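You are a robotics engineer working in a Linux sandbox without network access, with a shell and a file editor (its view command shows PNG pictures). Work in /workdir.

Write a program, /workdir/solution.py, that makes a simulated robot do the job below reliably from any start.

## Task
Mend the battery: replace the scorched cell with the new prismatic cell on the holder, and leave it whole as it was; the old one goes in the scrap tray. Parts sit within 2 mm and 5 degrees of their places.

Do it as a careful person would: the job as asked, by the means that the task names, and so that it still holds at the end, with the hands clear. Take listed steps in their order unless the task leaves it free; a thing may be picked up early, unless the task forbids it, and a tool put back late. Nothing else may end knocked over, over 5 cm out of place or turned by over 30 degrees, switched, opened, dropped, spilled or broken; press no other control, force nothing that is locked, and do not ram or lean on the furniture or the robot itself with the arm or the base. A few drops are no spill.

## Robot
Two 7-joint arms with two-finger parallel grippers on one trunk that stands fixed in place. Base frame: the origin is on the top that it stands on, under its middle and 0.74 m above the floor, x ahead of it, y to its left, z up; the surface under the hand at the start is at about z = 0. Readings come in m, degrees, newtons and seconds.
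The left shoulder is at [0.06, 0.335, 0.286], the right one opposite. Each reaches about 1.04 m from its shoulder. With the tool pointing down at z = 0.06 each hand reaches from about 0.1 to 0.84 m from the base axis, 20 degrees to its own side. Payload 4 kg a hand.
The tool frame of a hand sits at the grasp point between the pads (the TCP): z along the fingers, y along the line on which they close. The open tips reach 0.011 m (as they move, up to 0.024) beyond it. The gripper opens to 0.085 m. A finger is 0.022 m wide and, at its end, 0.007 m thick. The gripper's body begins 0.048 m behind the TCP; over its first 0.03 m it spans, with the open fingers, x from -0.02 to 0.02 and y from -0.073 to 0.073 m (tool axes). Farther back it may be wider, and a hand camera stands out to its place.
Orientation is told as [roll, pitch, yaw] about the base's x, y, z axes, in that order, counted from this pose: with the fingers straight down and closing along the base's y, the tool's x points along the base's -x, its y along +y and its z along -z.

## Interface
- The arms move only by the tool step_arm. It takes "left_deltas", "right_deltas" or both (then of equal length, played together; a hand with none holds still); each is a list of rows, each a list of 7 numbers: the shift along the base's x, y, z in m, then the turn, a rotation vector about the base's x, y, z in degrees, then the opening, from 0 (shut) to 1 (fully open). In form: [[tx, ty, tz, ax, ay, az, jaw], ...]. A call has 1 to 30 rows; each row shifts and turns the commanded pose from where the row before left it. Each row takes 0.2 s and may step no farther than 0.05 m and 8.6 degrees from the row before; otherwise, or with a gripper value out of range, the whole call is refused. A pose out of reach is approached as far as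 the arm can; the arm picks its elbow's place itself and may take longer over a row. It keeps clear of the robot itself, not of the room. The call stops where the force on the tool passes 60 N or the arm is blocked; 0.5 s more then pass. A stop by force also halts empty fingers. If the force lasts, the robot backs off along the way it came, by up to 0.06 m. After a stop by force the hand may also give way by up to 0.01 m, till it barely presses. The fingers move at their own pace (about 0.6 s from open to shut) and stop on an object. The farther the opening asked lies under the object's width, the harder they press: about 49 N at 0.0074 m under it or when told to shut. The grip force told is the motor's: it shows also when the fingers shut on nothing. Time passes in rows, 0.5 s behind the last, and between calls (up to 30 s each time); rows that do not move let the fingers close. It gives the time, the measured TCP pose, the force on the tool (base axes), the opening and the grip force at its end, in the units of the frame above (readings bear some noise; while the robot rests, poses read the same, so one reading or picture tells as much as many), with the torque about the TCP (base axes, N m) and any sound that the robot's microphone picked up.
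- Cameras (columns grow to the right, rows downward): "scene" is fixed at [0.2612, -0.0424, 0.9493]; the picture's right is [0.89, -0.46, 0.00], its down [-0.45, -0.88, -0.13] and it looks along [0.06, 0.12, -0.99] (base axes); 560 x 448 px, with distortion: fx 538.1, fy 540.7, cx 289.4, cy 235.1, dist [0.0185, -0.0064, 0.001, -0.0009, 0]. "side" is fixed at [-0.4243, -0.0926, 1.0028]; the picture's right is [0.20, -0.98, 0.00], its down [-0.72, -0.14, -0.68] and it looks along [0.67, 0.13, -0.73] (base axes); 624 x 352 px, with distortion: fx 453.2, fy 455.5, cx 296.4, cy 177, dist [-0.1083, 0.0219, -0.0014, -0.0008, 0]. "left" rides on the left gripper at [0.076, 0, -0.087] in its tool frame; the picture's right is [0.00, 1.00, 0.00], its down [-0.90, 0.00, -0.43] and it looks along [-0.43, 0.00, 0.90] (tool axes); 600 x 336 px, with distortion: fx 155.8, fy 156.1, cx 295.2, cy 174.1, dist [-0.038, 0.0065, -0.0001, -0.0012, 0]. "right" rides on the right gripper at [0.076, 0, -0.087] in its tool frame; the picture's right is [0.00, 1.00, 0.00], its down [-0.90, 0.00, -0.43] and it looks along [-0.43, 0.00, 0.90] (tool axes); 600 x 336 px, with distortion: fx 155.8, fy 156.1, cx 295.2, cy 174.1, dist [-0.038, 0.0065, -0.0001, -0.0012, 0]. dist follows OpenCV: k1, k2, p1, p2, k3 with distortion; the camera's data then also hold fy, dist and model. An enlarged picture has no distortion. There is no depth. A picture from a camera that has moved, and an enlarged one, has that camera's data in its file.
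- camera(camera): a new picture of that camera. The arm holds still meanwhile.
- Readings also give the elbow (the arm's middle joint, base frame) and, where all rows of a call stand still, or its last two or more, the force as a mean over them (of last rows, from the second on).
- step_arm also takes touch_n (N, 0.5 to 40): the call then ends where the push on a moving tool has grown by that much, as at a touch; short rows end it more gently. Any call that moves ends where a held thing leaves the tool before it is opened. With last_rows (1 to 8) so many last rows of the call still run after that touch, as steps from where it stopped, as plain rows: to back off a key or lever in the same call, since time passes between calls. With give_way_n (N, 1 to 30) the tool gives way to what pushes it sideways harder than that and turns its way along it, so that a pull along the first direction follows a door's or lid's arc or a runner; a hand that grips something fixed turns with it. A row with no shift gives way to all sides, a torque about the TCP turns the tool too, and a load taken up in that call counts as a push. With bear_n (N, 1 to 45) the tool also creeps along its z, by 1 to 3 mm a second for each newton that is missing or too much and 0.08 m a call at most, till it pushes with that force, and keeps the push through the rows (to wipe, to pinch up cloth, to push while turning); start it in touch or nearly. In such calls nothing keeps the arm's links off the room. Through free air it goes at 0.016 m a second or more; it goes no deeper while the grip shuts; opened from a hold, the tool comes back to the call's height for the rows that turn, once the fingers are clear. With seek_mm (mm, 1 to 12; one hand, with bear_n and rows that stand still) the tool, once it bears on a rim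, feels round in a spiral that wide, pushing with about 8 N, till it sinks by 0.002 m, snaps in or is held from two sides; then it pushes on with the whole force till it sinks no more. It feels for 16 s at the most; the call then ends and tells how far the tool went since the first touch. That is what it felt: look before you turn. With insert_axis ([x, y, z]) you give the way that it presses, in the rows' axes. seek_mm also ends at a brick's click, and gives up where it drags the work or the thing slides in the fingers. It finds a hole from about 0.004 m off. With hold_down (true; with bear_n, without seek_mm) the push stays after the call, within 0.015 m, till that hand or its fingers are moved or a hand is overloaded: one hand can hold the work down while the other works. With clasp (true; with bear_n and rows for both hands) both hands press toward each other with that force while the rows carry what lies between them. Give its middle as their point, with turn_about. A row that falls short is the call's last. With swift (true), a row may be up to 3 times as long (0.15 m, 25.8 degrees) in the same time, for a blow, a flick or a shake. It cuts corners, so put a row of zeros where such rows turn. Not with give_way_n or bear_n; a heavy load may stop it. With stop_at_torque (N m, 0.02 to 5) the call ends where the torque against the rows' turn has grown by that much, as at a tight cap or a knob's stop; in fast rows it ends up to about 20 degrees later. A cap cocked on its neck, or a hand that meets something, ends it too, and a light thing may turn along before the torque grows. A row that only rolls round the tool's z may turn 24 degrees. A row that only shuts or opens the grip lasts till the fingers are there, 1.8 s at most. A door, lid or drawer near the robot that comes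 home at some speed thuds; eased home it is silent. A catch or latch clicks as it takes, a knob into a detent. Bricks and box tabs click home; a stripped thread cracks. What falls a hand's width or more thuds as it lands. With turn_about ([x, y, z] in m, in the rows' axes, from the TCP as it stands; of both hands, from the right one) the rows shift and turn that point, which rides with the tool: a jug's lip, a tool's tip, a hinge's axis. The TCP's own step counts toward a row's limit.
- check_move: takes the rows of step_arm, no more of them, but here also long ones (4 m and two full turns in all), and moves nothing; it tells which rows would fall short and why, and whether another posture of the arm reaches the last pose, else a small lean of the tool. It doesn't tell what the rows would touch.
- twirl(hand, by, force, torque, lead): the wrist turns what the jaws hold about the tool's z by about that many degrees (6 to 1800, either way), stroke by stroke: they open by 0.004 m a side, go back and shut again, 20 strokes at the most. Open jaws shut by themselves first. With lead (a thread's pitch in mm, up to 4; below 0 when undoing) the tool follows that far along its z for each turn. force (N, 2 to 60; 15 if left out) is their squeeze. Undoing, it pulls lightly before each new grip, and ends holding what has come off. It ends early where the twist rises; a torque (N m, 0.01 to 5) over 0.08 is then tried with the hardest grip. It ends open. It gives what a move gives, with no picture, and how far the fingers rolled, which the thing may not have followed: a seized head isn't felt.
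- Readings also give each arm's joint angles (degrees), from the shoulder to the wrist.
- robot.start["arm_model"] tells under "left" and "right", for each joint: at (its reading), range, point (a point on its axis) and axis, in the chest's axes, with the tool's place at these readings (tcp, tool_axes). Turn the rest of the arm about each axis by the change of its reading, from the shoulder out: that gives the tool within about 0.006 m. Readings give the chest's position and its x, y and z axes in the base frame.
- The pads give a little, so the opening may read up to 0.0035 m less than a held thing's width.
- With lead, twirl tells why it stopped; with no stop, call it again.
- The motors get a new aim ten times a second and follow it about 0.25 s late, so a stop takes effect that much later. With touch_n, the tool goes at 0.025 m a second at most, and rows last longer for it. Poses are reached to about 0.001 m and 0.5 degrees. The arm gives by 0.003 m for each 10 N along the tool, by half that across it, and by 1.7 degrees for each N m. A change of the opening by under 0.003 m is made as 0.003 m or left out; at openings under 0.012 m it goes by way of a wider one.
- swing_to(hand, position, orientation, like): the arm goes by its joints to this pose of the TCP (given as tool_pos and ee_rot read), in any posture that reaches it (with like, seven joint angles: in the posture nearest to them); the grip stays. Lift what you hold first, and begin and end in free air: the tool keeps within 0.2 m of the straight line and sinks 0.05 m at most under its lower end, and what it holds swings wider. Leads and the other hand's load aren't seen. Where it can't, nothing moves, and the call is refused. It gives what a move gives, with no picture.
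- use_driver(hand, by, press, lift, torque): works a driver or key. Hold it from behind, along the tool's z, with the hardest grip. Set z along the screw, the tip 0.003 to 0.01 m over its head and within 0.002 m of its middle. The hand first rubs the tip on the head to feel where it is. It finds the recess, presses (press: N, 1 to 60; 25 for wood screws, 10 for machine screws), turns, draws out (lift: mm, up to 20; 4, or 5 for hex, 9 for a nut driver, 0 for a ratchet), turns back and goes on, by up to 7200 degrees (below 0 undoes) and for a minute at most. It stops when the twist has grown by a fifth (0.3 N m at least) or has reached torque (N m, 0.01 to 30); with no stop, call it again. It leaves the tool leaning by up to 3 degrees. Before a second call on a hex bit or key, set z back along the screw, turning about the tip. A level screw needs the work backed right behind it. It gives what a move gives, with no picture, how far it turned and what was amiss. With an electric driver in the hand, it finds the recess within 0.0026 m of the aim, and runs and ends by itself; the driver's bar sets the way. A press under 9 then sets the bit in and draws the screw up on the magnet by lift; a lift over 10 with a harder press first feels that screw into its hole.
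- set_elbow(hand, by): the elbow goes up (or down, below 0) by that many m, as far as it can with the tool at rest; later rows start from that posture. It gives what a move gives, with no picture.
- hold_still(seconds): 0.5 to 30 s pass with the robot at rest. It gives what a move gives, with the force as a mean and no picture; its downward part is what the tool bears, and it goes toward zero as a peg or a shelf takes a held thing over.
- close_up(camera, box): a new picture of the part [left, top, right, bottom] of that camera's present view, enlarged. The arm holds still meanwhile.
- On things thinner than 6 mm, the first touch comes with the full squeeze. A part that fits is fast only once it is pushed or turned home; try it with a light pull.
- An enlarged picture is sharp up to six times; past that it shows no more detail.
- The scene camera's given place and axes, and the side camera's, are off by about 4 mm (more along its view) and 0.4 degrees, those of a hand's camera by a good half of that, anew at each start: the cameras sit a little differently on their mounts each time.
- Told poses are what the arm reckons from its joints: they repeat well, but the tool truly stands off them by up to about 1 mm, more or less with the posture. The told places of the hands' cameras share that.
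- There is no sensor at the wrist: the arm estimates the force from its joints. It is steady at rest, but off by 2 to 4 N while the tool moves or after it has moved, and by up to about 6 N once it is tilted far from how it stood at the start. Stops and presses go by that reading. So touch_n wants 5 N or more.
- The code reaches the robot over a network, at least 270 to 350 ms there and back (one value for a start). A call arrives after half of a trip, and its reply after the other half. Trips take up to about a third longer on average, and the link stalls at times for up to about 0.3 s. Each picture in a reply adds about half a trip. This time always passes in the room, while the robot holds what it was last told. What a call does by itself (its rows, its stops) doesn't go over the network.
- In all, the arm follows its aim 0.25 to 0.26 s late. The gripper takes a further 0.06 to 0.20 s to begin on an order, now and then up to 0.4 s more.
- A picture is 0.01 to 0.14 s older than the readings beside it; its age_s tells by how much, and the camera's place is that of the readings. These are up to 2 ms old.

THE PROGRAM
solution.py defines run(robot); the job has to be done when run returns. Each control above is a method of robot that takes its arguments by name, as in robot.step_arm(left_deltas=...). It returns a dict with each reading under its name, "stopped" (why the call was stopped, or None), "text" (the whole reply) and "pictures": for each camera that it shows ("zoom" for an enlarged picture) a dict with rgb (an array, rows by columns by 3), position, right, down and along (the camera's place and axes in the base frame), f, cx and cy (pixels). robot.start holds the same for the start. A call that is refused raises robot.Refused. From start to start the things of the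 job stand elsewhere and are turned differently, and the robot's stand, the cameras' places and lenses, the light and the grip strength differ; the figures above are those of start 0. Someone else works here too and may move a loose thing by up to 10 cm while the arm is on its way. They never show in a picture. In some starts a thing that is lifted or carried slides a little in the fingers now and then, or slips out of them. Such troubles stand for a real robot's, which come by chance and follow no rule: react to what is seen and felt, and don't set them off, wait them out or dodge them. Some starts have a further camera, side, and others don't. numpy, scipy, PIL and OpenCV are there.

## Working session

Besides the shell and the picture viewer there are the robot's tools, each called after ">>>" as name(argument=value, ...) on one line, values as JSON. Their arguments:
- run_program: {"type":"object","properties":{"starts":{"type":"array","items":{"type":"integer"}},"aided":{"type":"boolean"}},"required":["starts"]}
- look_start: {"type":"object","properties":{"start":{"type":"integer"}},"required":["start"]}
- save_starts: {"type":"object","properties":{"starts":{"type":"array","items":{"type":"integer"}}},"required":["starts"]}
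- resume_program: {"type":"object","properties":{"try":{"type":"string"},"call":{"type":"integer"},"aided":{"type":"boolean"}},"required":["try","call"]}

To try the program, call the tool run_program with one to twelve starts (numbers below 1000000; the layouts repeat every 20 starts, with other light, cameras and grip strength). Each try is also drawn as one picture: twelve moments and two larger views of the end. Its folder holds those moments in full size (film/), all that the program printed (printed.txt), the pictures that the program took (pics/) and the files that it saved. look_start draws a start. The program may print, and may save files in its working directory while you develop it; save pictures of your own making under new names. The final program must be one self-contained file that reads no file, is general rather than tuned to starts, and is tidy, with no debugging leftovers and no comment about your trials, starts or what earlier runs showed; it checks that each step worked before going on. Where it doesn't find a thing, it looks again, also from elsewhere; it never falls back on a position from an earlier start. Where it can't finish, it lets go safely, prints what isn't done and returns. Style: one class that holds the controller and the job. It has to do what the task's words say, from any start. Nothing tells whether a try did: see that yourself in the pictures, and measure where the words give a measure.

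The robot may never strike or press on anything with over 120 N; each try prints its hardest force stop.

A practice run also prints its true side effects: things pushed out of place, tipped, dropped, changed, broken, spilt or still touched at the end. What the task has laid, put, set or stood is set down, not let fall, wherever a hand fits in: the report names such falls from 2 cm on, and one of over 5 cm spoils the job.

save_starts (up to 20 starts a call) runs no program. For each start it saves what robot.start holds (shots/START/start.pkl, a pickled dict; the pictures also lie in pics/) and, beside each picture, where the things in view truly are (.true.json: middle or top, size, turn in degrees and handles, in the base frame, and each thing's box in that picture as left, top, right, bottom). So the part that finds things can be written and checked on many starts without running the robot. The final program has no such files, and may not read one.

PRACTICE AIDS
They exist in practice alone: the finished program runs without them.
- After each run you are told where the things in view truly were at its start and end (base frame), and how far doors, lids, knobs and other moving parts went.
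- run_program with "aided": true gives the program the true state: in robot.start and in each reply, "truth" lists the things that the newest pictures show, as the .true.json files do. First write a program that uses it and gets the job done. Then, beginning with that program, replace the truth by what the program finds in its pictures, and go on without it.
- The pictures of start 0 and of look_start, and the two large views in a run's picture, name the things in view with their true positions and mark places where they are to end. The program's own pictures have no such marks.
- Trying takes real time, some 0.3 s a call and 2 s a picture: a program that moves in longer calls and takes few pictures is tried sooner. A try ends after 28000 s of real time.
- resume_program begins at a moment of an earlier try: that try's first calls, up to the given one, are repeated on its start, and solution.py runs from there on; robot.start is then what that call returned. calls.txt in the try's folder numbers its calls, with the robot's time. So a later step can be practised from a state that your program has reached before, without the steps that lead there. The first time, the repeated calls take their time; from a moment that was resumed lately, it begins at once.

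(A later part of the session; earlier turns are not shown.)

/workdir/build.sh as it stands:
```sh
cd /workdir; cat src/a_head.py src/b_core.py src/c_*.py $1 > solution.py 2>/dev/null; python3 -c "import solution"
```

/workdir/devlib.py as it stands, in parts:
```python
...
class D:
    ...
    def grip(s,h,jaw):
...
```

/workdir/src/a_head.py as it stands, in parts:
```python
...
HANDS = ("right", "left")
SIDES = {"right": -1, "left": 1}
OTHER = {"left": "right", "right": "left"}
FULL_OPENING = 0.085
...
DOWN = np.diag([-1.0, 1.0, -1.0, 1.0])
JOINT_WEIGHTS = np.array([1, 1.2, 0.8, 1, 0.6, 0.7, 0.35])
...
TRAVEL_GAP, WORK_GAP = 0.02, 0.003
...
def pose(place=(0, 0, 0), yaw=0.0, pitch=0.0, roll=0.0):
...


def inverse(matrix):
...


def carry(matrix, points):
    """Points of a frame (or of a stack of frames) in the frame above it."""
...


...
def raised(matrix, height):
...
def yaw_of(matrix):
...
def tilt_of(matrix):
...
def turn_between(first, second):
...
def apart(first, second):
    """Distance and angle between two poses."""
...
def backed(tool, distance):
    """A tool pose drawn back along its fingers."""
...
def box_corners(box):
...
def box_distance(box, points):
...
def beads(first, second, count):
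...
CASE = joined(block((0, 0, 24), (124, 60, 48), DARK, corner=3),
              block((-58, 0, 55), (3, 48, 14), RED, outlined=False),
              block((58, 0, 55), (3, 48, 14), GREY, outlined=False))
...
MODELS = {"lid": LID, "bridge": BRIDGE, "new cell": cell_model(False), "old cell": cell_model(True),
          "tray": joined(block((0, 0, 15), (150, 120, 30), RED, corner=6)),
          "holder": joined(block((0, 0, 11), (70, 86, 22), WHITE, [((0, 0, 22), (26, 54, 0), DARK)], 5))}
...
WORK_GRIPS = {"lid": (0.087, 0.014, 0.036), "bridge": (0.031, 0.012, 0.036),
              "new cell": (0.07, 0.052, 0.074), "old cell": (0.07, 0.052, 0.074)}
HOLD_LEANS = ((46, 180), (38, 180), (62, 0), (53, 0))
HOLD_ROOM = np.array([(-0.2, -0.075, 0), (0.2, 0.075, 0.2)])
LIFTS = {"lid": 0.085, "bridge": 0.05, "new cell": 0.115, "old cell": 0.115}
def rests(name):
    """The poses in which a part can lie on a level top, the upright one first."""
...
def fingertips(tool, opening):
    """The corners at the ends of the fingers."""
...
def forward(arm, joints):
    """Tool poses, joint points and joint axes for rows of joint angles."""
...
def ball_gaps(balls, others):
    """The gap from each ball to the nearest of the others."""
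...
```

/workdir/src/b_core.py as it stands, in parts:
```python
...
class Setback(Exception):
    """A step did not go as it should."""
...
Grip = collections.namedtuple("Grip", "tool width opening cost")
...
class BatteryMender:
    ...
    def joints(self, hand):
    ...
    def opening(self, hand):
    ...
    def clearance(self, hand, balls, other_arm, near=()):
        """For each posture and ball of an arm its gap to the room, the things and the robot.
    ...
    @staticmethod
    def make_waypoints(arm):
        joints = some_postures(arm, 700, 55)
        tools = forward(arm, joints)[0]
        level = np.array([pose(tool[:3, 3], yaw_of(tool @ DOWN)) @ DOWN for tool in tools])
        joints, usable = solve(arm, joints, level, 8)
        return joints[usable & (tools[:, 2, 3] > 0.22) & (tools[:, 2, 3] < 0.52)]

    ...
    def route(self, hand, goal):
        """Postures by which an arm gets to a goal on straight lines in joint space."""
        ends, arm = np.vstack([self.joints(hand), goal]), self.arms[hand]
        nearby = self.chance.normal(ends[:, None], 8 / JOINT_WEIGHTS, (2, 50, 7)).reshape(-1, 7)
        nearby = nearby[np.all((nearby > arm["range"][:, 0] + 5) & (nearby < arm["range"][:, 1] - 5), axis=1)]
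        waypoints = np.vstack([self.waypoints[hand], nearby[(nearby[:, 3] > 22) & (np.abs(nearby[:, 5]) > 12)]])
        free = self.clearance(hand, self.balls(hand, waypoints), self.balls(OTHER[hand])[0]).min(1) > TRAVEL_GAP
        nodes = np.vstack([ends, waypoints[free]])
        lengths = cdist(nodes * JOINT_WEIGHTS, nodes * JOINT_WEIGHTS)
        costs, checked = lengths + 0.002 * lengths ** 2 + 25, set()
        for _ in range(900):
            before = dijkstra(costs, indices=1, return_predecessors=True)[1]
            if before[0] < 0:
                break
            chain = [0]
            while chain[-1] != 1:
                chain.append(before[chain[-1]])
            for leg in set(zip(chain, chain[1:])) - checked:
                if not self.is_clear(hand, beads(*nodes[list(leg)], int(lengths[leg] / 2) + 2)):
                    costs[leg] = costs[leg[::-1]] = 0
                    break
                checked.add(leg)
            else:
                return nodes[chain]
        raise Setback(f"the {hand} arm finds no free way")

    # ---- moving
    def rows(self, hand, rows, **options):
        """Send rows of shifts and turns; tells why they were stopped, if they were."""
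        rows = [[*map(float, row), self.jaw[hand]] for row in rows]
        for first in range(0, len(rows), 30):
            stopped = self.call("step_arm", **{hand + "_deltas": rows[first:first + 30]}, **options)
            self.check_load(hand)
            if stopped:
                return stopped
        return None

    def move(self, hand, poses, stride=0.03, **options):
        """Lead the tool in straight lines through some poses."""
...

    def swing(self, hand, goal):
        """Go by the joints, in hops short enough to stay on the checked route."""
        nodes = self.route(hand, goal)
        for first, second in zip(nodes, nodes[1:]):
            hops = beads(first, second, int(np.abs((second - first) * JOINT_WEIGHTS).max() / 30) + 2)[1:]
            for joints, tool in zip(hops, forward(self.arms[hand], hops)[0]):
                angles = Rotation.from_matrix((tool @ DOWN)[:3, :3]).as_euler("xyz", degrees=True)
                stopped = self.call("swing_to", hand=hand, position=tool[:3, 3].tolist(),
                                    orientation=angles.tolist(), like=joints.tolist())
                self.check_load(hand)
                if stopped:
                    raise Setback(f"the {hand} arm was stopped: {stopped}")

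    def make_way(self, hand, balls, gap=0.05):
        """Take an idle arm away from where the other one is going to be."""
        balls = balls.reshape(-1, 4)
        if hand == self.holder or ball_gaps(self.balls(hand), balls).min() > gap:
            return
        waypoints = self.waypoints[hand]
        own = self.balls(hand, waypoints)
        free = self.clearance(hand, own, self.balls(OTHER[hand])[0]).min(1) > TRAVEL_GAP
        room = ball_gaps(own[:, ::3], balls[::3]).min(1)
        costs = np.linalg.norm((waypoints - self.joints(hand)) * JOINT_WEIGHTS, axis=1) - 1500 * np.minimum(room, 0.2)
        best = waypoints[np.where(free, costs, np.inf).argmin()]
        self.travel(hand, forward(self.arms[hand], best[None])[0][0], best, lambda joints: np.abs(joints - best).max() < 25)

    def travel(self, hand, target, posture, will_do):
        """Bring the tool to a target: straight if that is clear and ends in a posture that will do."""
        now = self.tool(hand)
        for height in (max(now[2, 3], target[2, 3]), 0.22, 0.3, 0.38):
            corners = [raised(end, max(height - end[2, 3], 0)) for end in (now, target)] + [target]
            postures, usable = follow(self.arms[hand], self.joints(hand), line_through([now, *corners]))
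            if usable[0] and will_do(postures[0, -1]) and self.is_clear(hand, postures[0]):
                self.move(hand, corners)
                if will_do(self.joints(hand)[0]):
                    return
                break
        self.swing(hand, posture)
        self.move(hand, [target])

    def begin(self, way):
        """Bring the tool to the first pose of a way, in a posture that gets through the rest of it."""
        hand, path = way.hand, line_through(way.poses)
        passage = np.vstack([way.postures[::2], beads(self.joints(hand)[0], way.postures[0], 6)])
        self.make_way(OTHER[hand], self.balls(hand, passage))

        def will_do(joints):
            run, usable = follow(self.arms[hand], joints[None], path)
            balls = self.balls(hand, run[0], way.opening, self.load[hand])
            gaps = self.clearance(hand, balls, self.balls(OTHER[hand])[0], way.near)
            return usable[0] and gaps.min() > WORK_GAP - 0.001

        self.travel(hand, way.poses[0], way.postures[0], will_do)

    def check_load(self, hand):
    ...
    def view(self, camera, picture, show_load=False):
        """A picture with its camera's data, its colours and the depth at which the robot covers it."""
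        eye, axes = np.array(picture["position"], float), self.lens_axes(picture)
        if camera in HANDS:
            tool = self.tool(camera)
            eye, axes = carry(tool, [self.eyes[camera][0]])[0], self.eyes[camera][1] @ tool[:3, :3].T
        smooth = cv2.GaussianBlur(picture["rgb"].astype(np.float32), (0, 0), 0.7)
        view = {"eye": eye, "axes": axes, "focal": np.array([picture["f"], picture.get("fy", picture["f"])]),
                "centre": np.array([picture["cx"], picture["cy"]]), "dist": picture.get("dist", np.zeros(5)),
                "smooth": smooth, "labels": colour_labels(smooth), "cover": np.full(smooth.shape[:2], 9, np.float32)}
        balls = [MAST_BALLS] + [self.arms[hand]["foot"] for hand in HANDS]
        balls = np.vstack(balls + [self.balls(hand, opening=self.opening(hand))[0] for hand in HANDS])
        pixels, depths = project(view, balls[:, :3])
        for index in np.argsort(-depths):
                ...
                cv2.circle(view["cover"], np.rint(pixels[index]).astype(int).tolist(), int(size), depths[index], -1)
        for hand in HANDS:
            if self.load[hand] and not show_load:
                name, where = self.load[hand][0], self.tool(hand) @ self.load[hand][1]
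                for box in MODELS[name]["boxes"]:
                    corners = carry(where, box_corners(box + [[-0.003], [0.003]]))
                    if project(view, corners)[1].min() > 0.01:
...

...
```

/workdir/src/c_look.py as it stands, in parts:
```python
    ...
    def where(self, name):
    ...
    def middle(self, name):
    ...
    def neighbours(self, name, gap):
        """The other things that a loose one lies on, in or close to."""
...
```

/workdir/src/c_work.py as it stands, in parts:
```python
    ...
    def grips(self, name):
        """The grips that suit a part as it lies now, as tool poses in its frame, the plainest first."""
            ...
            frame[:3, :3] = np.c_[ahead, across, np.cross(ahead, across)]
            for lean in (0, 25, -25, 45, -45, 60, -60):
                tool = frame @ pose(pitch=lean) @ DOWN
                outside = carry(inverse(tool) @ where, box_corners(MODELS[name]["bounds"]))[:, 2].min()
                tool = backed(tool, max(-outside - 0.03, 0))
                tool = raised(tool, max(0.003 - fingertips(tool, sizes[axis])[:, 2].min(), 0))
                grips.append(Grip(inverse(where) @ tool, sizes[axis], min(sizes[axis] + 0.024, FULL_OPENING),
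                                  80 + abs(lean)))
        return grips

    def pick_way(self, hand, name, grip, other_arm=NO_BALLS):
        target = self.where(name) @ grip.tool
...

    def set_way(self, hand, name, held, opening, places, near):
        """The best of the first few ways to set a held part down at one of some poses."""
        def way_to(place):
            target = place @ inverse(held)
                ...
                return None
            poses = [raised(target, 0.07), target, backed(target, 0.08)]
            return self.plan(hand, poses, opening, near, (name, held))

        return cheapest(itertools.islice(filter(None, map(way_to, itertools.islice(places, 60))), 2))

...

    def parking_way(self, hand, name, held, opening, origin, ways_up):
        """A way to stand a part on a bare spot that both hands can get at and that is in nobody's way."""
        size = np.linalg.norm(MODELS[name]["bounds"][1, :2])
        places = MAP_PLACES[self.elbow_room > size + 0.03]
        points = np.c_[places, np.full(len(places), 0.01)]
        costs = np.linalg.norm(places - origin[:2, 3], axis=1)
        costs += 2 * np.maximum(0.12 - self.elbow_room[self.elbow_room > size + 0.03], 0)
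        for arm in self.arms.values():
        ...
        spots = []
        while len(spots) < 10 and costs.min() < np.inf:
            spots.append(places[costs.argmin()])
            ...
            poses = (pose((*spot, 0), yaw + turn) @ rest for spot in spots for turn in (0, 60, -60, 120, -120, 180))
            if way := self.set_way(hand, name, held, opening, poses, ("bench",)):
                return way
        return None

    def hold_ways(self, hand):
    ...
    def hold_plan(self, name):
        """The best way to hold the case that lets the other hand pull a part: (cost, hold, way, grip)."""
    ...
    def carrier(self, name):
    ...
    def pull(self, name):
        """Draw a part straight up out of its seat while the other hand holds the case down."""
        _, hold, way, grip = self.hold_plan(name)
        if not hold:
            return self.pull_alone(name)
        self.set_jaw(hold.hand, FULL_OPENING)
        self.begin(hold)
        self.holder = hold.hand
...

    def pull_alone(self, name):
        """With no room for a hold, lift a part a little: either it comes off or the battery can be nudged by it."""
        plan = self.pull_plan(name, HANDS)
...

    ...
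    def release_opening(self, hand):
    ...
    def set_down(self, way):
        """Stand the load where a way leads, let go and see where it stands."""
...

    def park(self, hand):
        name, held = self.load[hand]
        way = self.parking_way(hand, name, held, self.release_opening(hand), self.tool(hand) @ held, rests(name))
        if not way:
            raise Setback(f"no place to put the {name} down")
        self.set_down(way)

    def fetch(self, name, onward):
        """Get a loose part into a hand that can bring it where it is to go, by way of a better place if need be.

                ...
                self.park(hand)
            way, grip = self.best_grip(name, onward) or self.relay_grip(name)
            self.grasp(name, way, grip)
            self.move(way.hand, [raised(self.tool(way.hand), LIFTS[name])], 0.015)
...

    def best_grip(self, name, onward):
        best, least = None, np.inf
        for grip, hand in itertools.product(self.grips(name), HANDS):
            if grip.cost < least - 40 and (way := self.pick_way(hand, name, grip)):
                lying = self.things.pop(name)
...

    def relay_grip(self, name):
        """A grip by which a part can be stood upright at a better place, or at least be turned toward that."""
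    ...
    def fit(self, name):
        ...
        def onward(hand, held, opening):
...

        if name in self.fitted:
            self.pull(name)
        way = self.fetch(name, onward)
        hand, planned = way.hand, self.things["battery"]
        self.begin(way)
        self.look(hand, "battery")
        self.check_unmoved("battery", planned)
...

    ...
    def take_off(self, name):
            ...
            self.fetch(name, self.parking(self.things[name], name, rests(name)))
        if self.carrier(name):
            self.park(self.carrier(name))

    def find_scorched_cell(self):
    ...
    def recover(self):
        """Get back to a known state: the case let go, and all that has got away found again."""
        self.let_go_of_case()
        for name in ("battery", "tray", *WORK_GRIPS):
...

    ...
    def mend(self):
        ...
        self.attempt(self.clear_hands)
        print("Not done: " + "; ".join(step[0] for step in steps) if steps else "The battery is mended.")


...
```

View /workdir/v/a.png

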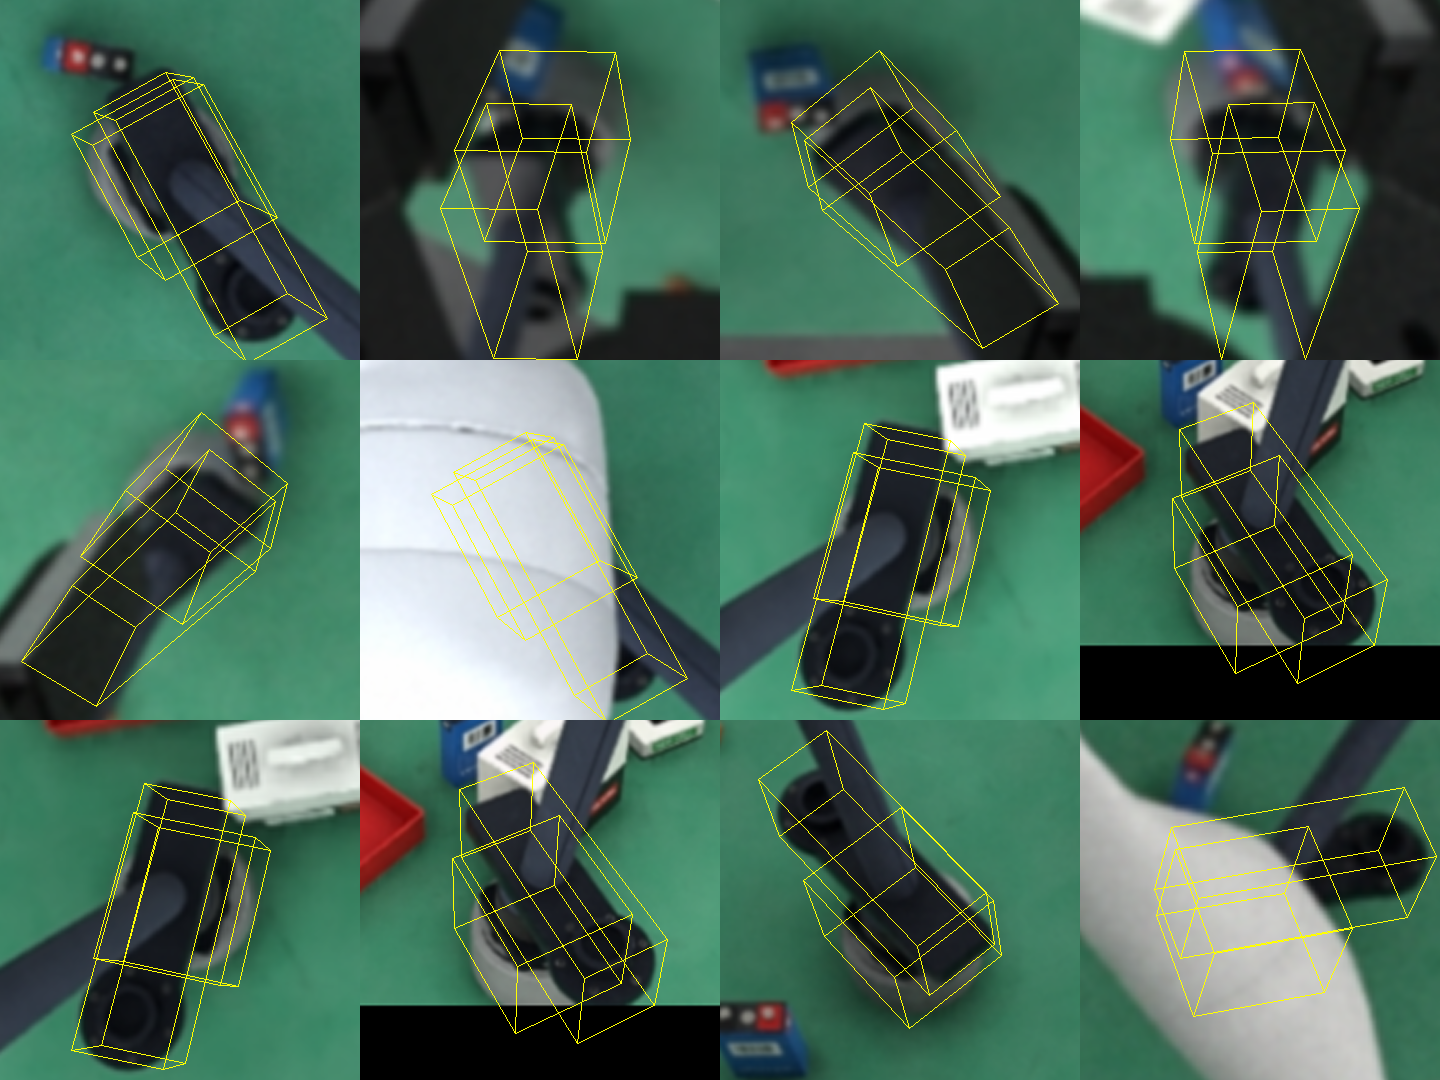

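```bash
cd /workdir && python3 - <<'E'
def rep(a,b):
    global s
    assert s.count(a)==1,(s.count(a),a)
    s=s.replace(a,b)
p='src/c_work.py'; s=open(p).read()
rep('''            for lean in (0, 25, -25, 45, -45, 60, -60):
                tool = frame @ pose(pitch=lean) @ DOWN
                outside = carry(inverse(tool) @ where, box_corners(MODELS[name]["bounds"]))[:, 2].min()
                tool = backed(tool, max(-outside - 0.03, 0))
                tool = raised(tool, max(0.003 - fingertips(tool, sizes[axis])[:, 2].min(), 0))
                grips.append(Grip(inverse(where) @ tool, sizes[axis], min(sizes[axis] + 0.024, FULL_OPENING),
                                  80 + abs(lean)))
''','''            spare = max(np.abs(ahead @ where[:3, :3]) @ sizes / 2 - 0.016, 0)
            for lean, aside in ((0, 0), *itertools.product((20, 35), (0, 0.01)), (0, 0.012), (50, 0), (62, 0)):
                for sign in (1, -1)[:1 + bool(lean or aside)]:
                    tool = frame @ pose((sign * min(aside, spare), 0, 0), pitch=sign * lean) @ DOWN
                    outside = carry(inverse(tool) @ where, box_corners(MODELS[name]["bounds"]))[:, 2].min()
                    tool = backed(tool, max(-outside - 0.028, 0))
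                    tool = raised(tool, max(0.003 - fingertips(tool, sizes[axis])[:, 2].min(), 0))
                    grips.append(Grip(inverse(where) @ tool, sizes[axis], min(sizes[axis] + 0.02, FULL_OPENING),
                                      80 + lean + 2000 * aside))
''')
rep('''        return grips

''','''        return sorted(grips, key=lambda grip: grip.cost)

''')
rep('''    def parking_way(self, hand, name, held, opening, origin, ways_up):
        """A way to stand a part on a bare spot that both hands can get at and that is in nobody's way."""
''','''    def parking_way(self, hand, name, held, opening, origin, ways_up):
        """A way to stand a part, now at an origin, on a bare spot that is easy to get at and in nobody's way."""
''')
rep('''        costs = np.linalg.norm(places - origin[:2, 3], axis=1)
''','''        costs = np.linalg.norm(places - BENCH_MIDDLE, axis=1) + 0.3 * np.linalg.norm(places - origin[:2, 3], axis=1)
        costs += 0.3 * (np.linalg.norm(places - self.last_seen.get(name, origin)[:2, 3], axis=1) < 0.08)
''')
rep("while len(spots) < 10 and","while len(spots) < 20 and")
rep("itertools.islice(places, 60))), 2))","places)), 2))")
open(p,'w').write(s)
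p='src/a_head.py'; s=open(p).read()
rep('HOLD_ROOM =','BENCH_MIDDLE = (0.36, 0)\nHOLD_ROOM =')
open(p,'w').write(s)
p='src/b_core.py'; s=open(p).read()
a=s.index('    def make_way'); b=s.index('    def travel')
s=s[:a]+'''    def make_way(self, hand, balls, gap=0.05):
        """Take an arm away from where the other one is going to be; tells whether it could."""
        balls, waypoints = balls.reshape(-1, 4), self.waypoints[hand]
        if hand == self.holder or ball_gaps(self.balls(hand), balls).min() > gap:
            return True
        own, tools = self.balls(hand, waypoints), forward(self.arms[hand], waypoints)[0]
        free = self.clearance(hand, own, self.balls(OTHER[hand])[0]).min(1) > TRAVEL_GAP
        room = ball_gaps(own[:, ::3], balls[::3]).min(1)
        costs = np.linalg.norm((waypoints - self.joints(hand)) * JOINT_WEIGHTS, axis=1) - 1500 * np.minimum(room, 0.2)
        costs += 2000 * (np.maximum(0.1 - tools[:, 0, 3], 0) + np.maximum(0.1 - SIDES[hand] * tools[:, 1, 3], 0))
        best = np.where(free, costs, np.inf).argmin()
        return self.travel(hand, tools[best], waypoints[best], lambda joints: np.abs(joints - waypoints[best]).max() < 25)

'''+s[b:]
rep('''        """Bring the tool to a target: straight if that is clear and ends in a posture that will do."""''','''        """Bring the tool to a target, straight if that ends in a posture that will do; tells whether it could."""''')
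rep('''                if will_do(self.joints(hand)[0]):
                    return
                break
        self.swing(hand, posture)
        self.move(hand, [target])
''','''                if will_do(self.joints(hand)[0]):
                    return True
                break
        nodes = self.route(hand, posture)
        if nodes is not None:
            self.swing(hand, nodes)
            self.move(hand, [target])
        return nodes is not None
''')
rep('''    def swing(self, hand, goal):
        """Go by the joints, in hops short enough to stay on the checked route."""
        nodes = self.route(hand, goal)
''','''    def swing(self, hand, nodes):
        """Go by the joints, in hops short enough to stay on the checked route."""
''')
rep('''        raise Setback(f"the {hand} arm finds no free way")
''','''        return None
''')
rep('''        """Postures by which an arm gets to a goal on straight lines in joint space."""''','''        """Postures by which an arm gets to a goal on straight lines in joint space, if there are any."""''')
rep('''        passage = np.vstack([way.postures[::2], beads(self.joints(hand)[0], way.postures[0], 6)])
        self.make_way(OTHER[hand], self.balls(hand, passage))
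''','''        passage = self.balls(hand, np.vstack([way.postures[::2], beads(self.joints(hand)[0], way.postures[0], 6)]))
        if not self.make_way(OTHER[hand], passage):
            self.make_way(hand, self.balls(OTHER[hand]), np.inf)
            self.make_way(OTHER[hand], passage)
''')
rep('''        self.travel(hand, way.poses[0], way.postures[0], will_do)
''','''        if not self.travel(hand, way.poses[0], way.postures[0], will_do):
            self.make_way(OTHER[hand], passage, np.inf)
            if not self.travel(hand, way.poses[0], way.postures[0], will_do):
                raise Setback(f"the {hand} arm finds no free way")
''')
open(p,'w').write(s)
E
sh build.sh; export OMP_NUM_THREADS=1; (timeout 550 python3 dry.py 0 1 2 3 4 5 6 7 8 9 > o1.txt 2>&1 &  timeout 550 python3 dry.py 10 11 12 13 14 15 16 17 18 19 > o2.txt 2>&1; wait); cat o1.txt o2.txt | sed 's/The battery is mended./OK/; s/ cell//g; s/case/c/g; s/bridge/br/g'
```

```text
0 2 4s cpu 307s 144 calls 15 sw c:l38 lid:r0 set(0.32,0.28) c:l38 br:r0 set(0.22,0.13) c:l38 old:r0 set(0.46,0.15) new:r0 fit br:r0 fit lid:r0 fit | [] OK
1 2 5s cpu 291s 148 calls 21 sw c:r38 lid:l0 set(0.28,0.00) c:r38 br:l0 set(0.32,0.21) c:l38 old:r0 set(0.45,0.07) new:r0 fit br:r0 fit lid:r0 fit | [] OK
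2 2 9s cpu 299s 148 calls 19 sw c:l38 lid:r0 set(0.35,0.28) c:l38 br:r0 set(0.20,0.08) c:l38 old:r0 set(0.51,0.16) new:r0 fit br:r0 fit lid:r0 fit | [] OK
3 2 21s cpu 407s 196 calls 41 sw c:l38 lid:r0 set(0.38,-0.18) c:l38 br:r0 set(0.19,0.11) c:l46 old:r12 set(0.35,0.12) new:r0 set(0.39,-0.02) new:r15 set(0.48,0.20) new:l0 fit br:r0 fit lid:r0 fit | [] OK
4 2 5s cpu 281s 142 calls 15 sw c:l38 lid:r0 set(0.33,0.22) c:l38 br:r0 set(0.19,0.13) c:l46 old:r0 set(0.51,0.16) new:r0 fit br:r0 fit lid:r0 fit | [] OK
5 2 24s cpu 100s 53 calls 12 sw lid:l0 nudge[ 0.024 -0.024 22.   ] c:r46 lid:l0 set(0.41,-0.20) set(0.40,-0.21) set(0.41,-0.20) set(0.41,-0.22) | ['Setback: the right arm finds no free way', 'Setback: there was no room to hold the c'] Not done: take off the lid; take off the
6 2 5s cpu 319s 153 calls 23 sw c:l38 lid:r0 set(0.32,0.21) c:l38 br:r0 set(0.31,-0.25) c:l38 old:r0 set(0.20,0.09) new:r0 fit br:l0 fit lid:r0 fit | [] OK
7 2 4s cpu 296s 146 calls 18 sw c:l38 lid:r0 set(0.21,0.08) c:l38 br:r0 set(0.35,-0.27) c:l38 old:r0 set(0.38,0.09) new:l0 fit br:l0 fit lid:r0 fit | [] OK
8 2 4s cpu 291s 144 calls 20 sw c:r53 lid:l0 set(0.47,0.06) c:r53 br:l0 set(0.21,-0.03) c:r53 old:l12 set(0.30,0.12) new:l0 fit br:l0 fit lid:l0 fit | [] OK
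9 2 17s cpu 87s 41 calls 12 sw c:r38 lid:l0 set(0.47,0.08) set(0.47,0.08) set(0.47,0.10) set(0.47,0.08) | ['Setback: the right arm finds no free way'] Not done: take off the lid; take off the
10 2 5s cpu 298s 152 calls 24 sw c:l38 lid:r0 set(0.43,-0.27) c:l38 br:r0 set(0.20,-0.02) c:l46 old:r0 set(0.34,0.09) new:l0 fit br:l0 fit lid:r0 fit | [] OK
11 2 11s cpu 345s 180 calls 51 sw c:l38 lid:r0 set(0.32,0.22) c:l46 br:r0 set(0.33,-0.01) c:l46 old:r12 set(0.20,0.09) new:r0 fit br:r0 fit lid:r0 fit | [] OK
12 2 8s cpu 306s 156 calls 32 sw c:r46 lid:l0 set(0.35,-0.30) c:r38 br:l0 set(0.30,0.25) c:r53 old:l12 set(0.16,0.05) new:r0 fit br:r0 fit lid:r0 fit | [] OK
13 2 7s cpu 310s 148 calls 18 sw c:l38 lid:r0 set(0.54,0.13) c:l38 br:r0 set(0.36,0.26) c:l38 old:r0 set(0.34,0.07) new:l0 fit br:l0 fit lid:l0 fit | [] OK
14 2 41s cpu 374s 190 calls 47 sw c:r38 lid:l0 set(0.31,-0.11) c:r38 br:l0 set(0.36,0.23) c:r38 old:l12 set(0.51,0.16) new:r20 set(0.46,0.02) new:r0 fit br:r0 fit lid:r0 fit | ['Setback: the right arm finds no free way'] OK
15 2 7s cpu 294s 156 calls 34 sw c:r53 lid:l0 set(0.42,0.19) c:r53 br:l0 set(0.61,0.17) c:r53 old:l12 set(0.25,0.17) new:l0 fit br:l0 fit lid:l0 fit | [] OK
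16 2 12s cpu 380s 188 calls 44 sw c:l38 lid:r0 set(0.35,-0.35) c:l38 br:r0 set(0.52,0.20) c:l38 old:r0 set(0.30,0.27) new:l30 set(0.33,-0.12) new:r0 fit br:l0 fit lid:r0 fit | [] OK
17 2 8s cpu 327s 164 calls 33 sw c:l38 lid:r0 set(0.35,0.30) c:l38 br:r0 set(0.16,0.13) c:l38 old:r0 set(0.30,0.12) new:r0 fit br:r0 fit lid:l0 fit | [] OK
18 2 18s cpu 332s 170 calls 30 sw lid:l0 nudge[ -0.024  -0.024 -22.   ] c:r38 lid:l0 set(0.29,-0.06) c:r38 br:l0 set(0.40,0.22) c:r46 old:l0 set(0.25,0.12) new:l0 fit br:l0 fit lid:l0 fit | ['Setback: there was no room to hold the c'] OK
19 2 4s cpu 263s 137 calls 12 sw c:l46 lid:r0 set(0.51,0.17) c:l46 br:r0 set(0.33,-0.21) c:l46 old:r0 set(0.39,0.00) new:r0 fit br:l0 fit lid:l0 fit | [] OKTraceback (most recent call last):
  File "<stdin>", line 74, in <module>
  File "<stdin>", line 3, in rep
AssertionError: (0, '    def swing(self, hand, goal):\n        """Go by the joints, in hops short enough to stay on the checked route."""\n        nodes = self.route(hand, goal)\n')
```

```bash
cd /workdir && python3 - <<'E'
def rep(a,b):
    global s
    assert s.count(a)==1,(s.count(a),a)
    s=s.replace(a,b)
p='src/b_core.py'; s=open(p).read()
a=s.index('    def make_way(self'); b=s.index('    def travel')
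s=s[:a]+'''    def make_way(self, hand, balls, gap=0.05):
        """Take an arm away from where the other one is going to be; tells whether it could."""
        balls, waypoints = balls.reshape(-1, 4), self.waypoints[hand]
        if hand == self.holder or ball_gaps(self.balls(hand), balls).min() > gap:
            return True
        own, tools = self.balls(hand, waypoints), forward(self.arms[hand], waypoints)[0]
        free = self.clearance(hand, own, self.balls(OTHER[hand])[0]).min(1) > TRAVEL_GAP
        room = ball_gaps(own[:, ::3], balls[::3]).min(1)
        costs = np.linalg.norm((waypoints - self.joints(hand)) * JOINT_WEIGHTS, axis=1) - 1500 * np.minimum(room, 0.2)
        costs += 2000 * (np.maximum(0.1 - tools[:, 0, 3], 0) + np.maximum(0.1 - SIDES[hand] * tools[:, 1, 3], 0))
        best = np.where(free, costs, np.inf).argmin()
        return self.travel(hand, tools[best], waypoints[best], lambda joints: np.abs(joints - waypoints[best]).max() < 25)

'''+s[b:]
rep('''        """Bring the tool to a target: straight if that is clear and ends in a posture that will do."""''','''        """Bring the tool to a target, straight if that ends in a posture that will do; tells whether it could."""''')
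rep('''                if will_do(self.joints(hand)[0]):
                    return
                break
        self.swing(hand, posture)
        self.move(hand, [target])
''','''                if will_do(self.joints(hand)[0]):
                    return True
                break
        nodes = self.route(hand, posture)
        if nodes is not None:
            self.swing(hand, nodes)
            self.move(hand, [target])
        return nodes is not None
''')
rep('''    def swing(self, hand, goal):
        """Go by the joints, in hops short enough to stay on the checked route."""
        nodes = self.route(hand, goal)
''','''    def swing(self, hand, nodes):
        """Go by the joints, in hops short enough to stay on the checked route."""
''')
rep('''        raise Setback(f"the {hand} arm finds no free way")
''','''        return None
''')
rep('''        """Postures by which an arm gets to a goal on straight lines in joint space."""''','''        """Postures by which an arm gets to a goal on straight lines in joint space, if there are any."""''')
rep('''        passage = np.vstack([way.postures[::2], beads(self.joints(hand)[0], way.postures[0], 6)])
        self.make_way(OTHER[hand], self.balls(hand, passage))
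''','''        passage = self.balls(hand, np.vstack([way.postures[::2], beads(self.joints(hand)[0], way.postures[0], 6)]))
        if not self.make_way(OTHER[hand], passage):
            self.make_way(hand, self.balls(OTHER[hand]), np.inf)
            self.make_way(OTHER[hand], passage)
''')
rep('''        self.travel(hand, way.poses[0], way.postures[0], will_do)
''','''        if not self.travel(hand, way.poses[0], way.postures[0], will_do):
            self.make_way(OTHER[hand], passage, np.inf)
            if not self.travel(hand, way.poses[0], way.postures[0], will_do):
                raise Setback(f"the {hand} arm finds no free way")
''')
open(p,'w').write(s)
E
sh build.sh; export OMP_NUM_THREADS=1; (timeout 550 python3 dry.py 0 3 5 9 1 2 > o1.txt 2>&1 &  timeout 550 python3 dry.py 11 14 16 18 > o2.txt 2>&1; wait); cat o1.txt o2.txt | sed 's/The battery is mended./OK/; s/ cell//g; s/case/c/g; s/bridge/br/g'
```

```text
0 2 4s cpu 298s 141 calls 14 sw c:l38 lid:r0 set(0.32,0.28) c:l38 br:r0 set(0.22,0.13) c:l38 old:r0 set(0.46,0.15) new:r0 fit br:r0 fit lid:r0 fit | [] OK
3 2 19s cpu 407s 196 calls 41 sw c:l38 lid:r0 set(0.38,-0.18) c:l38 br:r0 set(0.19,0.11) c:l46 old:r12 set(0.35,0.12) new:r0 set(0.39,-0.02) new:r15 set(0.48,0.20) new:l0 fit br:r0 fit lid:r0 fit | [] OK
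5 2 9s cpu 158s 77 calls 11 sw lid:l0 nudge[ 0.024 -0.024 22.   ] c:r46 lid:l0 set(0.41,-0.20) c:r46 br:l0 set(0.31,-0.02) | ['Setback: no hand can get at the old', 'Setback: there was no room to hold the c'] Not done: put the scorched in the t
9 2 57s cpu 372s 181 calls 41 sw c:r38 lid:l0 set(0.47,0.08) br:l0 nudge[  0.   0. -22.] c:l38 br:r0 set(0.35,0.30) c:l46 old:r0 set(0.30,0.12) new:l0 fit br:l0 fit lid:l0 fit | ['Setback: there was no room to hold the c'] OK
1 2 5s cpu 291s 148 calls 21 sw c:r38 lid:l0 set(0.28,0.00) c:r38 br:l0 set(0.32,0.21) c:l38 old:r0 set(0.45,0.07) new:r0 fit br:r0 fit lid:r0 fit | [] OK
2 2 5s cpu 288s 137 calls 10 sw c:l38 lid:r0 set(0.35,0.28) c:l38 br:r0 set(0.20,0.08) c:l38 old:r0 set(0.51,0.16) new:r0 fit br:r0 fit lid:l0 fit | [] OK
11 2 9s cpu 352s 177 calls 49 sw c:l38 lid:r0 set(0.32,0.22) c:l46 br:r0 set(0.33,-0.01) c:l46 old:r12 set(0.20,0.09) new:r0 fit br:r0 fit lid:r0 fit | [] OK
14 2 17s cpu 352s 172 calls 28 sw c:r38 lid:l0 set(0.31,-0.11) c:r38 br:l0 set(0.36,0.23) c:r38 old:l12 set(0.51,0.16) new:r20 set(0.45,0.01) new:r0 fit br:r0 fit lid:r0 fit | [] OK
16 2 13s cpu 380s 188 calls 44 sw c:l38 lid:r0 set(0.35,-0.35) c:l38 br:r0 set(0.52,0.20) c:l38 old:r0 set(0.30,0.27) new:l30 set(0.33,-0.12) new:r0 fit br:l0 fit lid:r0 fit | [] OK
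18 2 17s cpu 332s 170 calls 30 sw lid:l0 nudge[ -0.024  -0.024 -22.   ] c:r38 lid:l0 set(0.29,-0.06) c:r38 br:l0 set(0.40,0.22) c:r46 old:l0 set(0.25,0.12) new:l0 fit br:l0 fit lid:l0 fit | ['Setback: there was no room to hold the c'] OK
```

```bash
cd /workdir && df -h . | tail -1; python3 - <<'E'
def rep(a,b):
    global s
    assert s.count(a)==1,(s.count(a),a)
    s=s.replace(a,b)
p='src/c_work.py'; s=open(p).read()
rep('''    def parking_way(self, hand, name, held, opening, origin, ways_up):
''','''    def parking_way(self, hand, name, held, opening, origin, ways_up, suits=None):
''')
rep('''            if way := self.set_way(hand, name, held, opening, poses, ("bench",)):
''','''            if way := self.set_way(hand, name, held, opening, poses, ("bench",), suits):
''')
rep('''    def set_way(self, hand, name, held, opening, places, near):
        """The best of the first few ways to set a held part down at one of some poses."""
''','''    def set_way(self, hand, name, held, opening, places, near, suits=None):
        """The best of the first few ways to set a held part down at one of some poses that suits."""
''')
rep('''            poses = [raised(target, 0.07), target, backed(target, 0.08)]
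            return self.plan(hand, poses, opening, near, (name, held))
''','''            way = self.plan(hand, [raised(target, 0.07), target, backed(target, 0.08)], opening, near, (name, held))
            return way if way and (not suits or suits(place)) else None
''')
rep('''    def park(self, hand):
        name, held = self.load[hand]
        way = self.parking_way(hand, name, held, self.release_opening(hand), self.tool(hand) @ held, rests(name))
        if not way:
''','''    def park(self, hand, onward=None):
        """Set the load down on the bench, if possible where a plain grip can take it onward."""
        def suits(place):
            self.things[name] = place
            plan = self.best_grip(name, onward, 1)
            del self.things[name]
            return bool(plan)

        name, held = self.load[hand]
        load = hand, name, held, self.release_opening(hand), self.tool(hand) @ held
        way = (onward and self.parking_way(*load, rests(name)[:1], suits)) or self.parking_way(*load, rests(name))
        if not way:
''')
rep('''                    return way
                self.park(hand)
''','''                    return way
                self.park(hand, onward)
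''')
rep('''    def best_grip(self, name, onward):
        best, least = None, np.inf
''','''    def best_grip(self, name, onward, dearest=np.inf):
        """The best way to a loose part and grip on it from which there is a way onward."""
        best, least = None, np.inf
''')
rep("if grip.cost < least - 40 and","if grip.cost < min(least - 40, dearest) and")
rep('''        _, hold, way, grip = self.hold_plan(name)
        if not hold:
''','''        _, hold, way, grip = self.hold_plan(name)
        if not hold and self.clear_round_battery():
            _, hold, way, grip = self.hold_plan(name)
        if not hold:
''')
rep('''    def pull_alone(self, name):
''','''    def clear_round_battery(self):
        """Move the loose parts that crowd the battery or its ends; tells whether there were any."""
        moved = False
        for name in [name for name in WORK_GRIPS if name in self.things]:
            inside = carry(inverse(self.things["battery"]), [self.middle(name)])
            crowds = "battery" in self.neighbours(name, 0.05) or box_distance(HOLD_ROOM, inside)[0] < 0
            parking = self.parking(self.things[name], name, rests(name)[:1])
            if crowds and "tray" not in self.neighbours(name, 0) and self.best_grip(name, parking):
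                self.set_down(self.fetch(name, parking))
                moved = True
        return moved

    def pull_alone(self, name):
''')
rep('''        if name in self.fitted:
            self.pull(name)
        way = self.fetch(name, onward)
''','''        if name in self.fitted:
            self.pull(name)
        elif self.setbacks > 1 and not self.carrier(name):
            self.clear_round_battery()
        way = self.fetch(name, onward)
''')
rep('''        """Get back to a known state: the case let go, and all that has got away found again."""
''','''        """Get back to a known state: the case let go, and all that has got away found again."""
''')
rep('''        _, hold, way, grip = self.hold_plan(name)
        if not hold and self.clear''','''        for hand in HANDS:
            if self.load[hand]:
                self.park(hand)
        _, hold, way, grip = self.hold_plan(name)
        if not hold and self.clear''')
rep('''            way, grip = self.best_grip(name, onward) or self.relay_grip(name)
''','''            self.empty_hands()
            way, grip = self.best_grip(name, onward) or self.relay_grip(name)
''')
rep('''        for hand in HANDS:
            if self.load[hand]:
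                self.park(hand)
        _, hold''','''        self.empty_hands()
        _, hold''')
rep('''    def fetch(self, name, onward):''','''    def empty_hands(self):
        for hand in HANDS:
            if self.load[hand]:
                self.park(hand)

    def fetch(self, name, onward):''')
rep('''        if self.carrier(name):
            self.park(self.carrier(name))
''','''        self.empty_hands()
''')
open(p,'w').write(s)
E
cat > src/x_log.py <<'E'


# ---- dev logging
import pickle, traceback, zlib, builtins
np.set_printoptions(precision=1, suppress=True, linewidth=200)
_fit = fit_edges
SH = []
LOG = open("log.txt", "w")
def fit_edges(*a, **k):
    r = _fit(*a, **k); SH.append(round(float(r[1]), 2)); return r
def print(*a):
    builtins.print(*a, file=LOG, flush=True); builtins.print(" ".join(map(str, a))[:90])

class Logged(BatteryMender):
    n = 0
    def say(s, *a): builtins.print("[%d %.0fs]" % (s.n, s.state["clock"]), *a, file=LOG, flush=True)
    def call(s, control, **k):
        s.n += 1
        r = super().call(control, **k)
        hd = [l for l in s.state["text"].splitlines() if l.startswith("heard")]
        if (r and "as much as was asked" not in r) or hd: s.say("   ", control, "STOPPED:" if r else "", (r or "")[:110], hd)
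        return r
    def close_up(s, *a, **k):
        s.lastview = super().close_up(*a, **k); return s.lastview
    def dump(s, kind, name, **k):
        v = dict(s.lastview); v["smooth"] = cv2.imencode(".jpg", v["smooth"].round().astype(np.uint8), [1, 97])[1]; del v["labels"]
        v["cover"] = cv2.imencode(".png", (v["cover"] * 5000).astype(np.uint16))[1]
        with open("looks.pkl", "ab") as f:
            pickle.dump(dict(k, kind=kind, name=name, n=s.n, view=v, fitted=set(s.fitted), pocket=s.pocket, seats=dict(s.seats), things=dict(s.things), truth=s.state.get("truth")), f)
    def err(s, name, T):
        best = None
        for t in s.state.get("truth") or []:
            if "centre" not in t or {"battery": "case", "new cell": "prismatic", "old cell": "scorched"}.get(name, name) not in t["name"] or (name == "battery" and "lid" in t["name"]): continue
            c = carry(T, (CASE if name == "battery" else MODELS[name])["bounds"]).mean(0); d = (c - t["centre"]) * 1000
            sym = 180 if name in ("lid", "tray") or (name == "battery" and "lid" in s.fitted) else 360
            if best is None or np.linalg.norm(d) < best[0]:
                dy = (yaw_of(T) - t["yaw"] + sym / 2) % sym - sym / 2
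                best = np.linalg.norm(d), "d%s yaw%.1f tilt%.1f/%.1f%s" % (d, dy, tilt_of(T), t.get("tilt", 0), " BAD" if np.linalg.norm(d[:2]) > 3.5 or abs(dy) > 2.5 else "")
        return best and best[1]
    def measure(s, name, guess, view, lean):
        SH.clear(); r = super().measure(name, guess, view, lean); s.dump("look", name, guess=guess, lean=lean, result=r)
        s.say("look", name, SH, "lean" * lean, "NONE " + str(s.err(name, guess)) if r is None else "moved %.1f %s" % (1000 * apart(guess, r)[0], s.err(name, r)))
        return r
    def look_at_load(s, h):
        SH.clear(); name, before = s.load[h]
        r = super().look_at_load(h); s.dump("load", name, tool=s.tool(h), held=before, result=s.load[h][1])
        s.say("load", h, name, SH, "" if r else "NONE", "slid", 1000 * (s.load[h][1] - before)[:3, 3], turn_between(before, s.load[h][1]), s.err(name, s.tool(h) @ s.load[h][1]))
        return r
    def close_on(s, h, name, w):
        try: super().close_on(h, name, w)
        finally: s.say("close", h, name, "%.1f" % (1000 * s.opening(h)), "lean %.0f" % tilt_of(s.tool(h) @ DOWN), np.array(s.state[h + "_force"]), s.state[h + "_finger_force"])
    def rows(s, h, rows, **k):
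        try: return super().rows(h, rows, **k)
        finally:
            if len(rows) < 9 and np.abs(np.array(rows)[:, :2]).max() == 0 and s.load[h]:
                s.say("    z", h, "%.1f" % (1000 * s.tool(h)[2, 3]), np.array(s.state[h + "_force"]), np.array(s.state[OTHER[h] + "_force"]))
    def lower(s, h, t, f):
        r = super().lower(h, t, f); s.say("lower", h, s.load[h][0], "%.1f" % (1000 * r), 1000 * (s.tool(h) - t)[:2, 3], np.array(s.state[h + "_force"]), "at %.2f %.2f" % tuple(t[:2, 3])); return r
    def attempt(s, step, *a):
        s.say("==", step.__name__, *a, {k: "%.3f %.3f %.0f" % (*v[:2, 3], yaw_of(v)) for k, v in s.things.items()} if step.__name__ == "take_off" and a == ("lid",) else "", s.pocket if step.__name__ == "scrap_old_cell" else "")
        return super().attempt(step, *a)
    def find_again(s, name, *a):
        try: super().find_again(name, *a)
        finally: s.say("find_again", name, "on seat" if name in s.fitted else name in s.things and (s.things[name][:3, 3] * 1000, round(tilt_of(s.things[name])), s.err(name, s.things[name])))
    def nudge_plan(s, *a):
        r = super().nudge_plan(*a); s.say("nudge", r[0] if r[0] is None else r[0] * (1000, 1000, 1)); return r

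def run(robot):
    m = Logged(robot)
    try: m.mend()
    except Exception: builtins.print(traceback.format_exc()); builtins.print(traceback.format_exc(), file=LOG, flush=True)
E
sh build.sh; export OMP_NUM_THREADS=1; (timeout 550 python3 dry.py  3 5 9 4  > o1.txt 2>&1 &  timeout 550 python3 dry.py 14 16 18 > o2.txt 2>&1; wait); cat o1.txt o2.txt | sed 's/The battery is mended./OK/; s/ cell//g; s/case/c/g; s/bridge/br/g'; sh build.sh src/x_log.py
```

```text
/dev/vda        252G  2.4G   79G   3% /
3 2 14s cpu 354s 171 calls 28 sw c:l38 lid:r0 set(0.38,-0.18) c:l38 br:r0 set(0.19,0.11) c:l46 old:r12 set(0.35,0.12) new:r0 set(0.39,-0.02) new:l0 fit br:r0 fit lid:r0 fit | [] OK
5 2 8s cpu 373s 181 calls 28 sw new:r0 set(0.28,-0.02) lid:l0 nudge[ 0.024 -0.024 22.   ] c:r46 lid:l0 set(0.42,-0.21) c:r46 br:l0 set(0.56,-0.16) c:r46 old:l0 set(0.19,0.11) new:l0 fit br:r0 fit lid:r0 fit | ['Setback: there was no room to hold the c'] OK
9 2 59s cpu 344s 172 calls 20 sw c:r38 lid:l0 set(0.47,0.08) new:l0 set(0.37,-0.03) br:l0 nudge[  0.      0.024 -22.   ] c:l38 br:r0 set(0.33,-0.21) c:l46 old:r0 set(0.30,0.12) new:r0 fit br:r0 fit lid:r0 fit | ['Setback: there was no room to hold the c'] OK
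4 2 4s cpu 278s 139 calls 13 sw c:l38 lid:r0 set(0.33,0.22) c:l38 br:r0 set(0.19,0.13) c:l46 old:r0 set(0.51,0.16) new:r0 fit br:r0 fit lid:r0 fit | [] OK
14 2 16s cpu 352s 172 calls 28 sw c:r38 lid:l0 set(0.31,-0.11) c:r38 br:l0 set(0.36,0.23) c:r38 old:l12 set(0.51,0.16) new:r20 set(0.45,0.01) new:r0 fit br:r0 fit lid:r0 fit | [] OK
16 2 12s cpu 381s 188 calls 44 sw c:l38 lid:r0 set(0.35,-0.35) c:l38 br:r0 set(0.52,0.20) c:l38 old:r0 set(0.30,0.27) new:l30 set(0.33,-0.12) new:r0 fit br:l0 fit lid:r0 fit | [] OK
18 2 7s cpu 371s 185 calls 40 sw new:l0 set(0.29,-0.03) c:l38 lid:r0 set(0.35,0.29) c:l38 br:r0 set(0.36,-0.37) c:l38 old:r0 set(0.25,0.12) new:l0 fit br:r15 fit lid:l0 fit | [] OK
```

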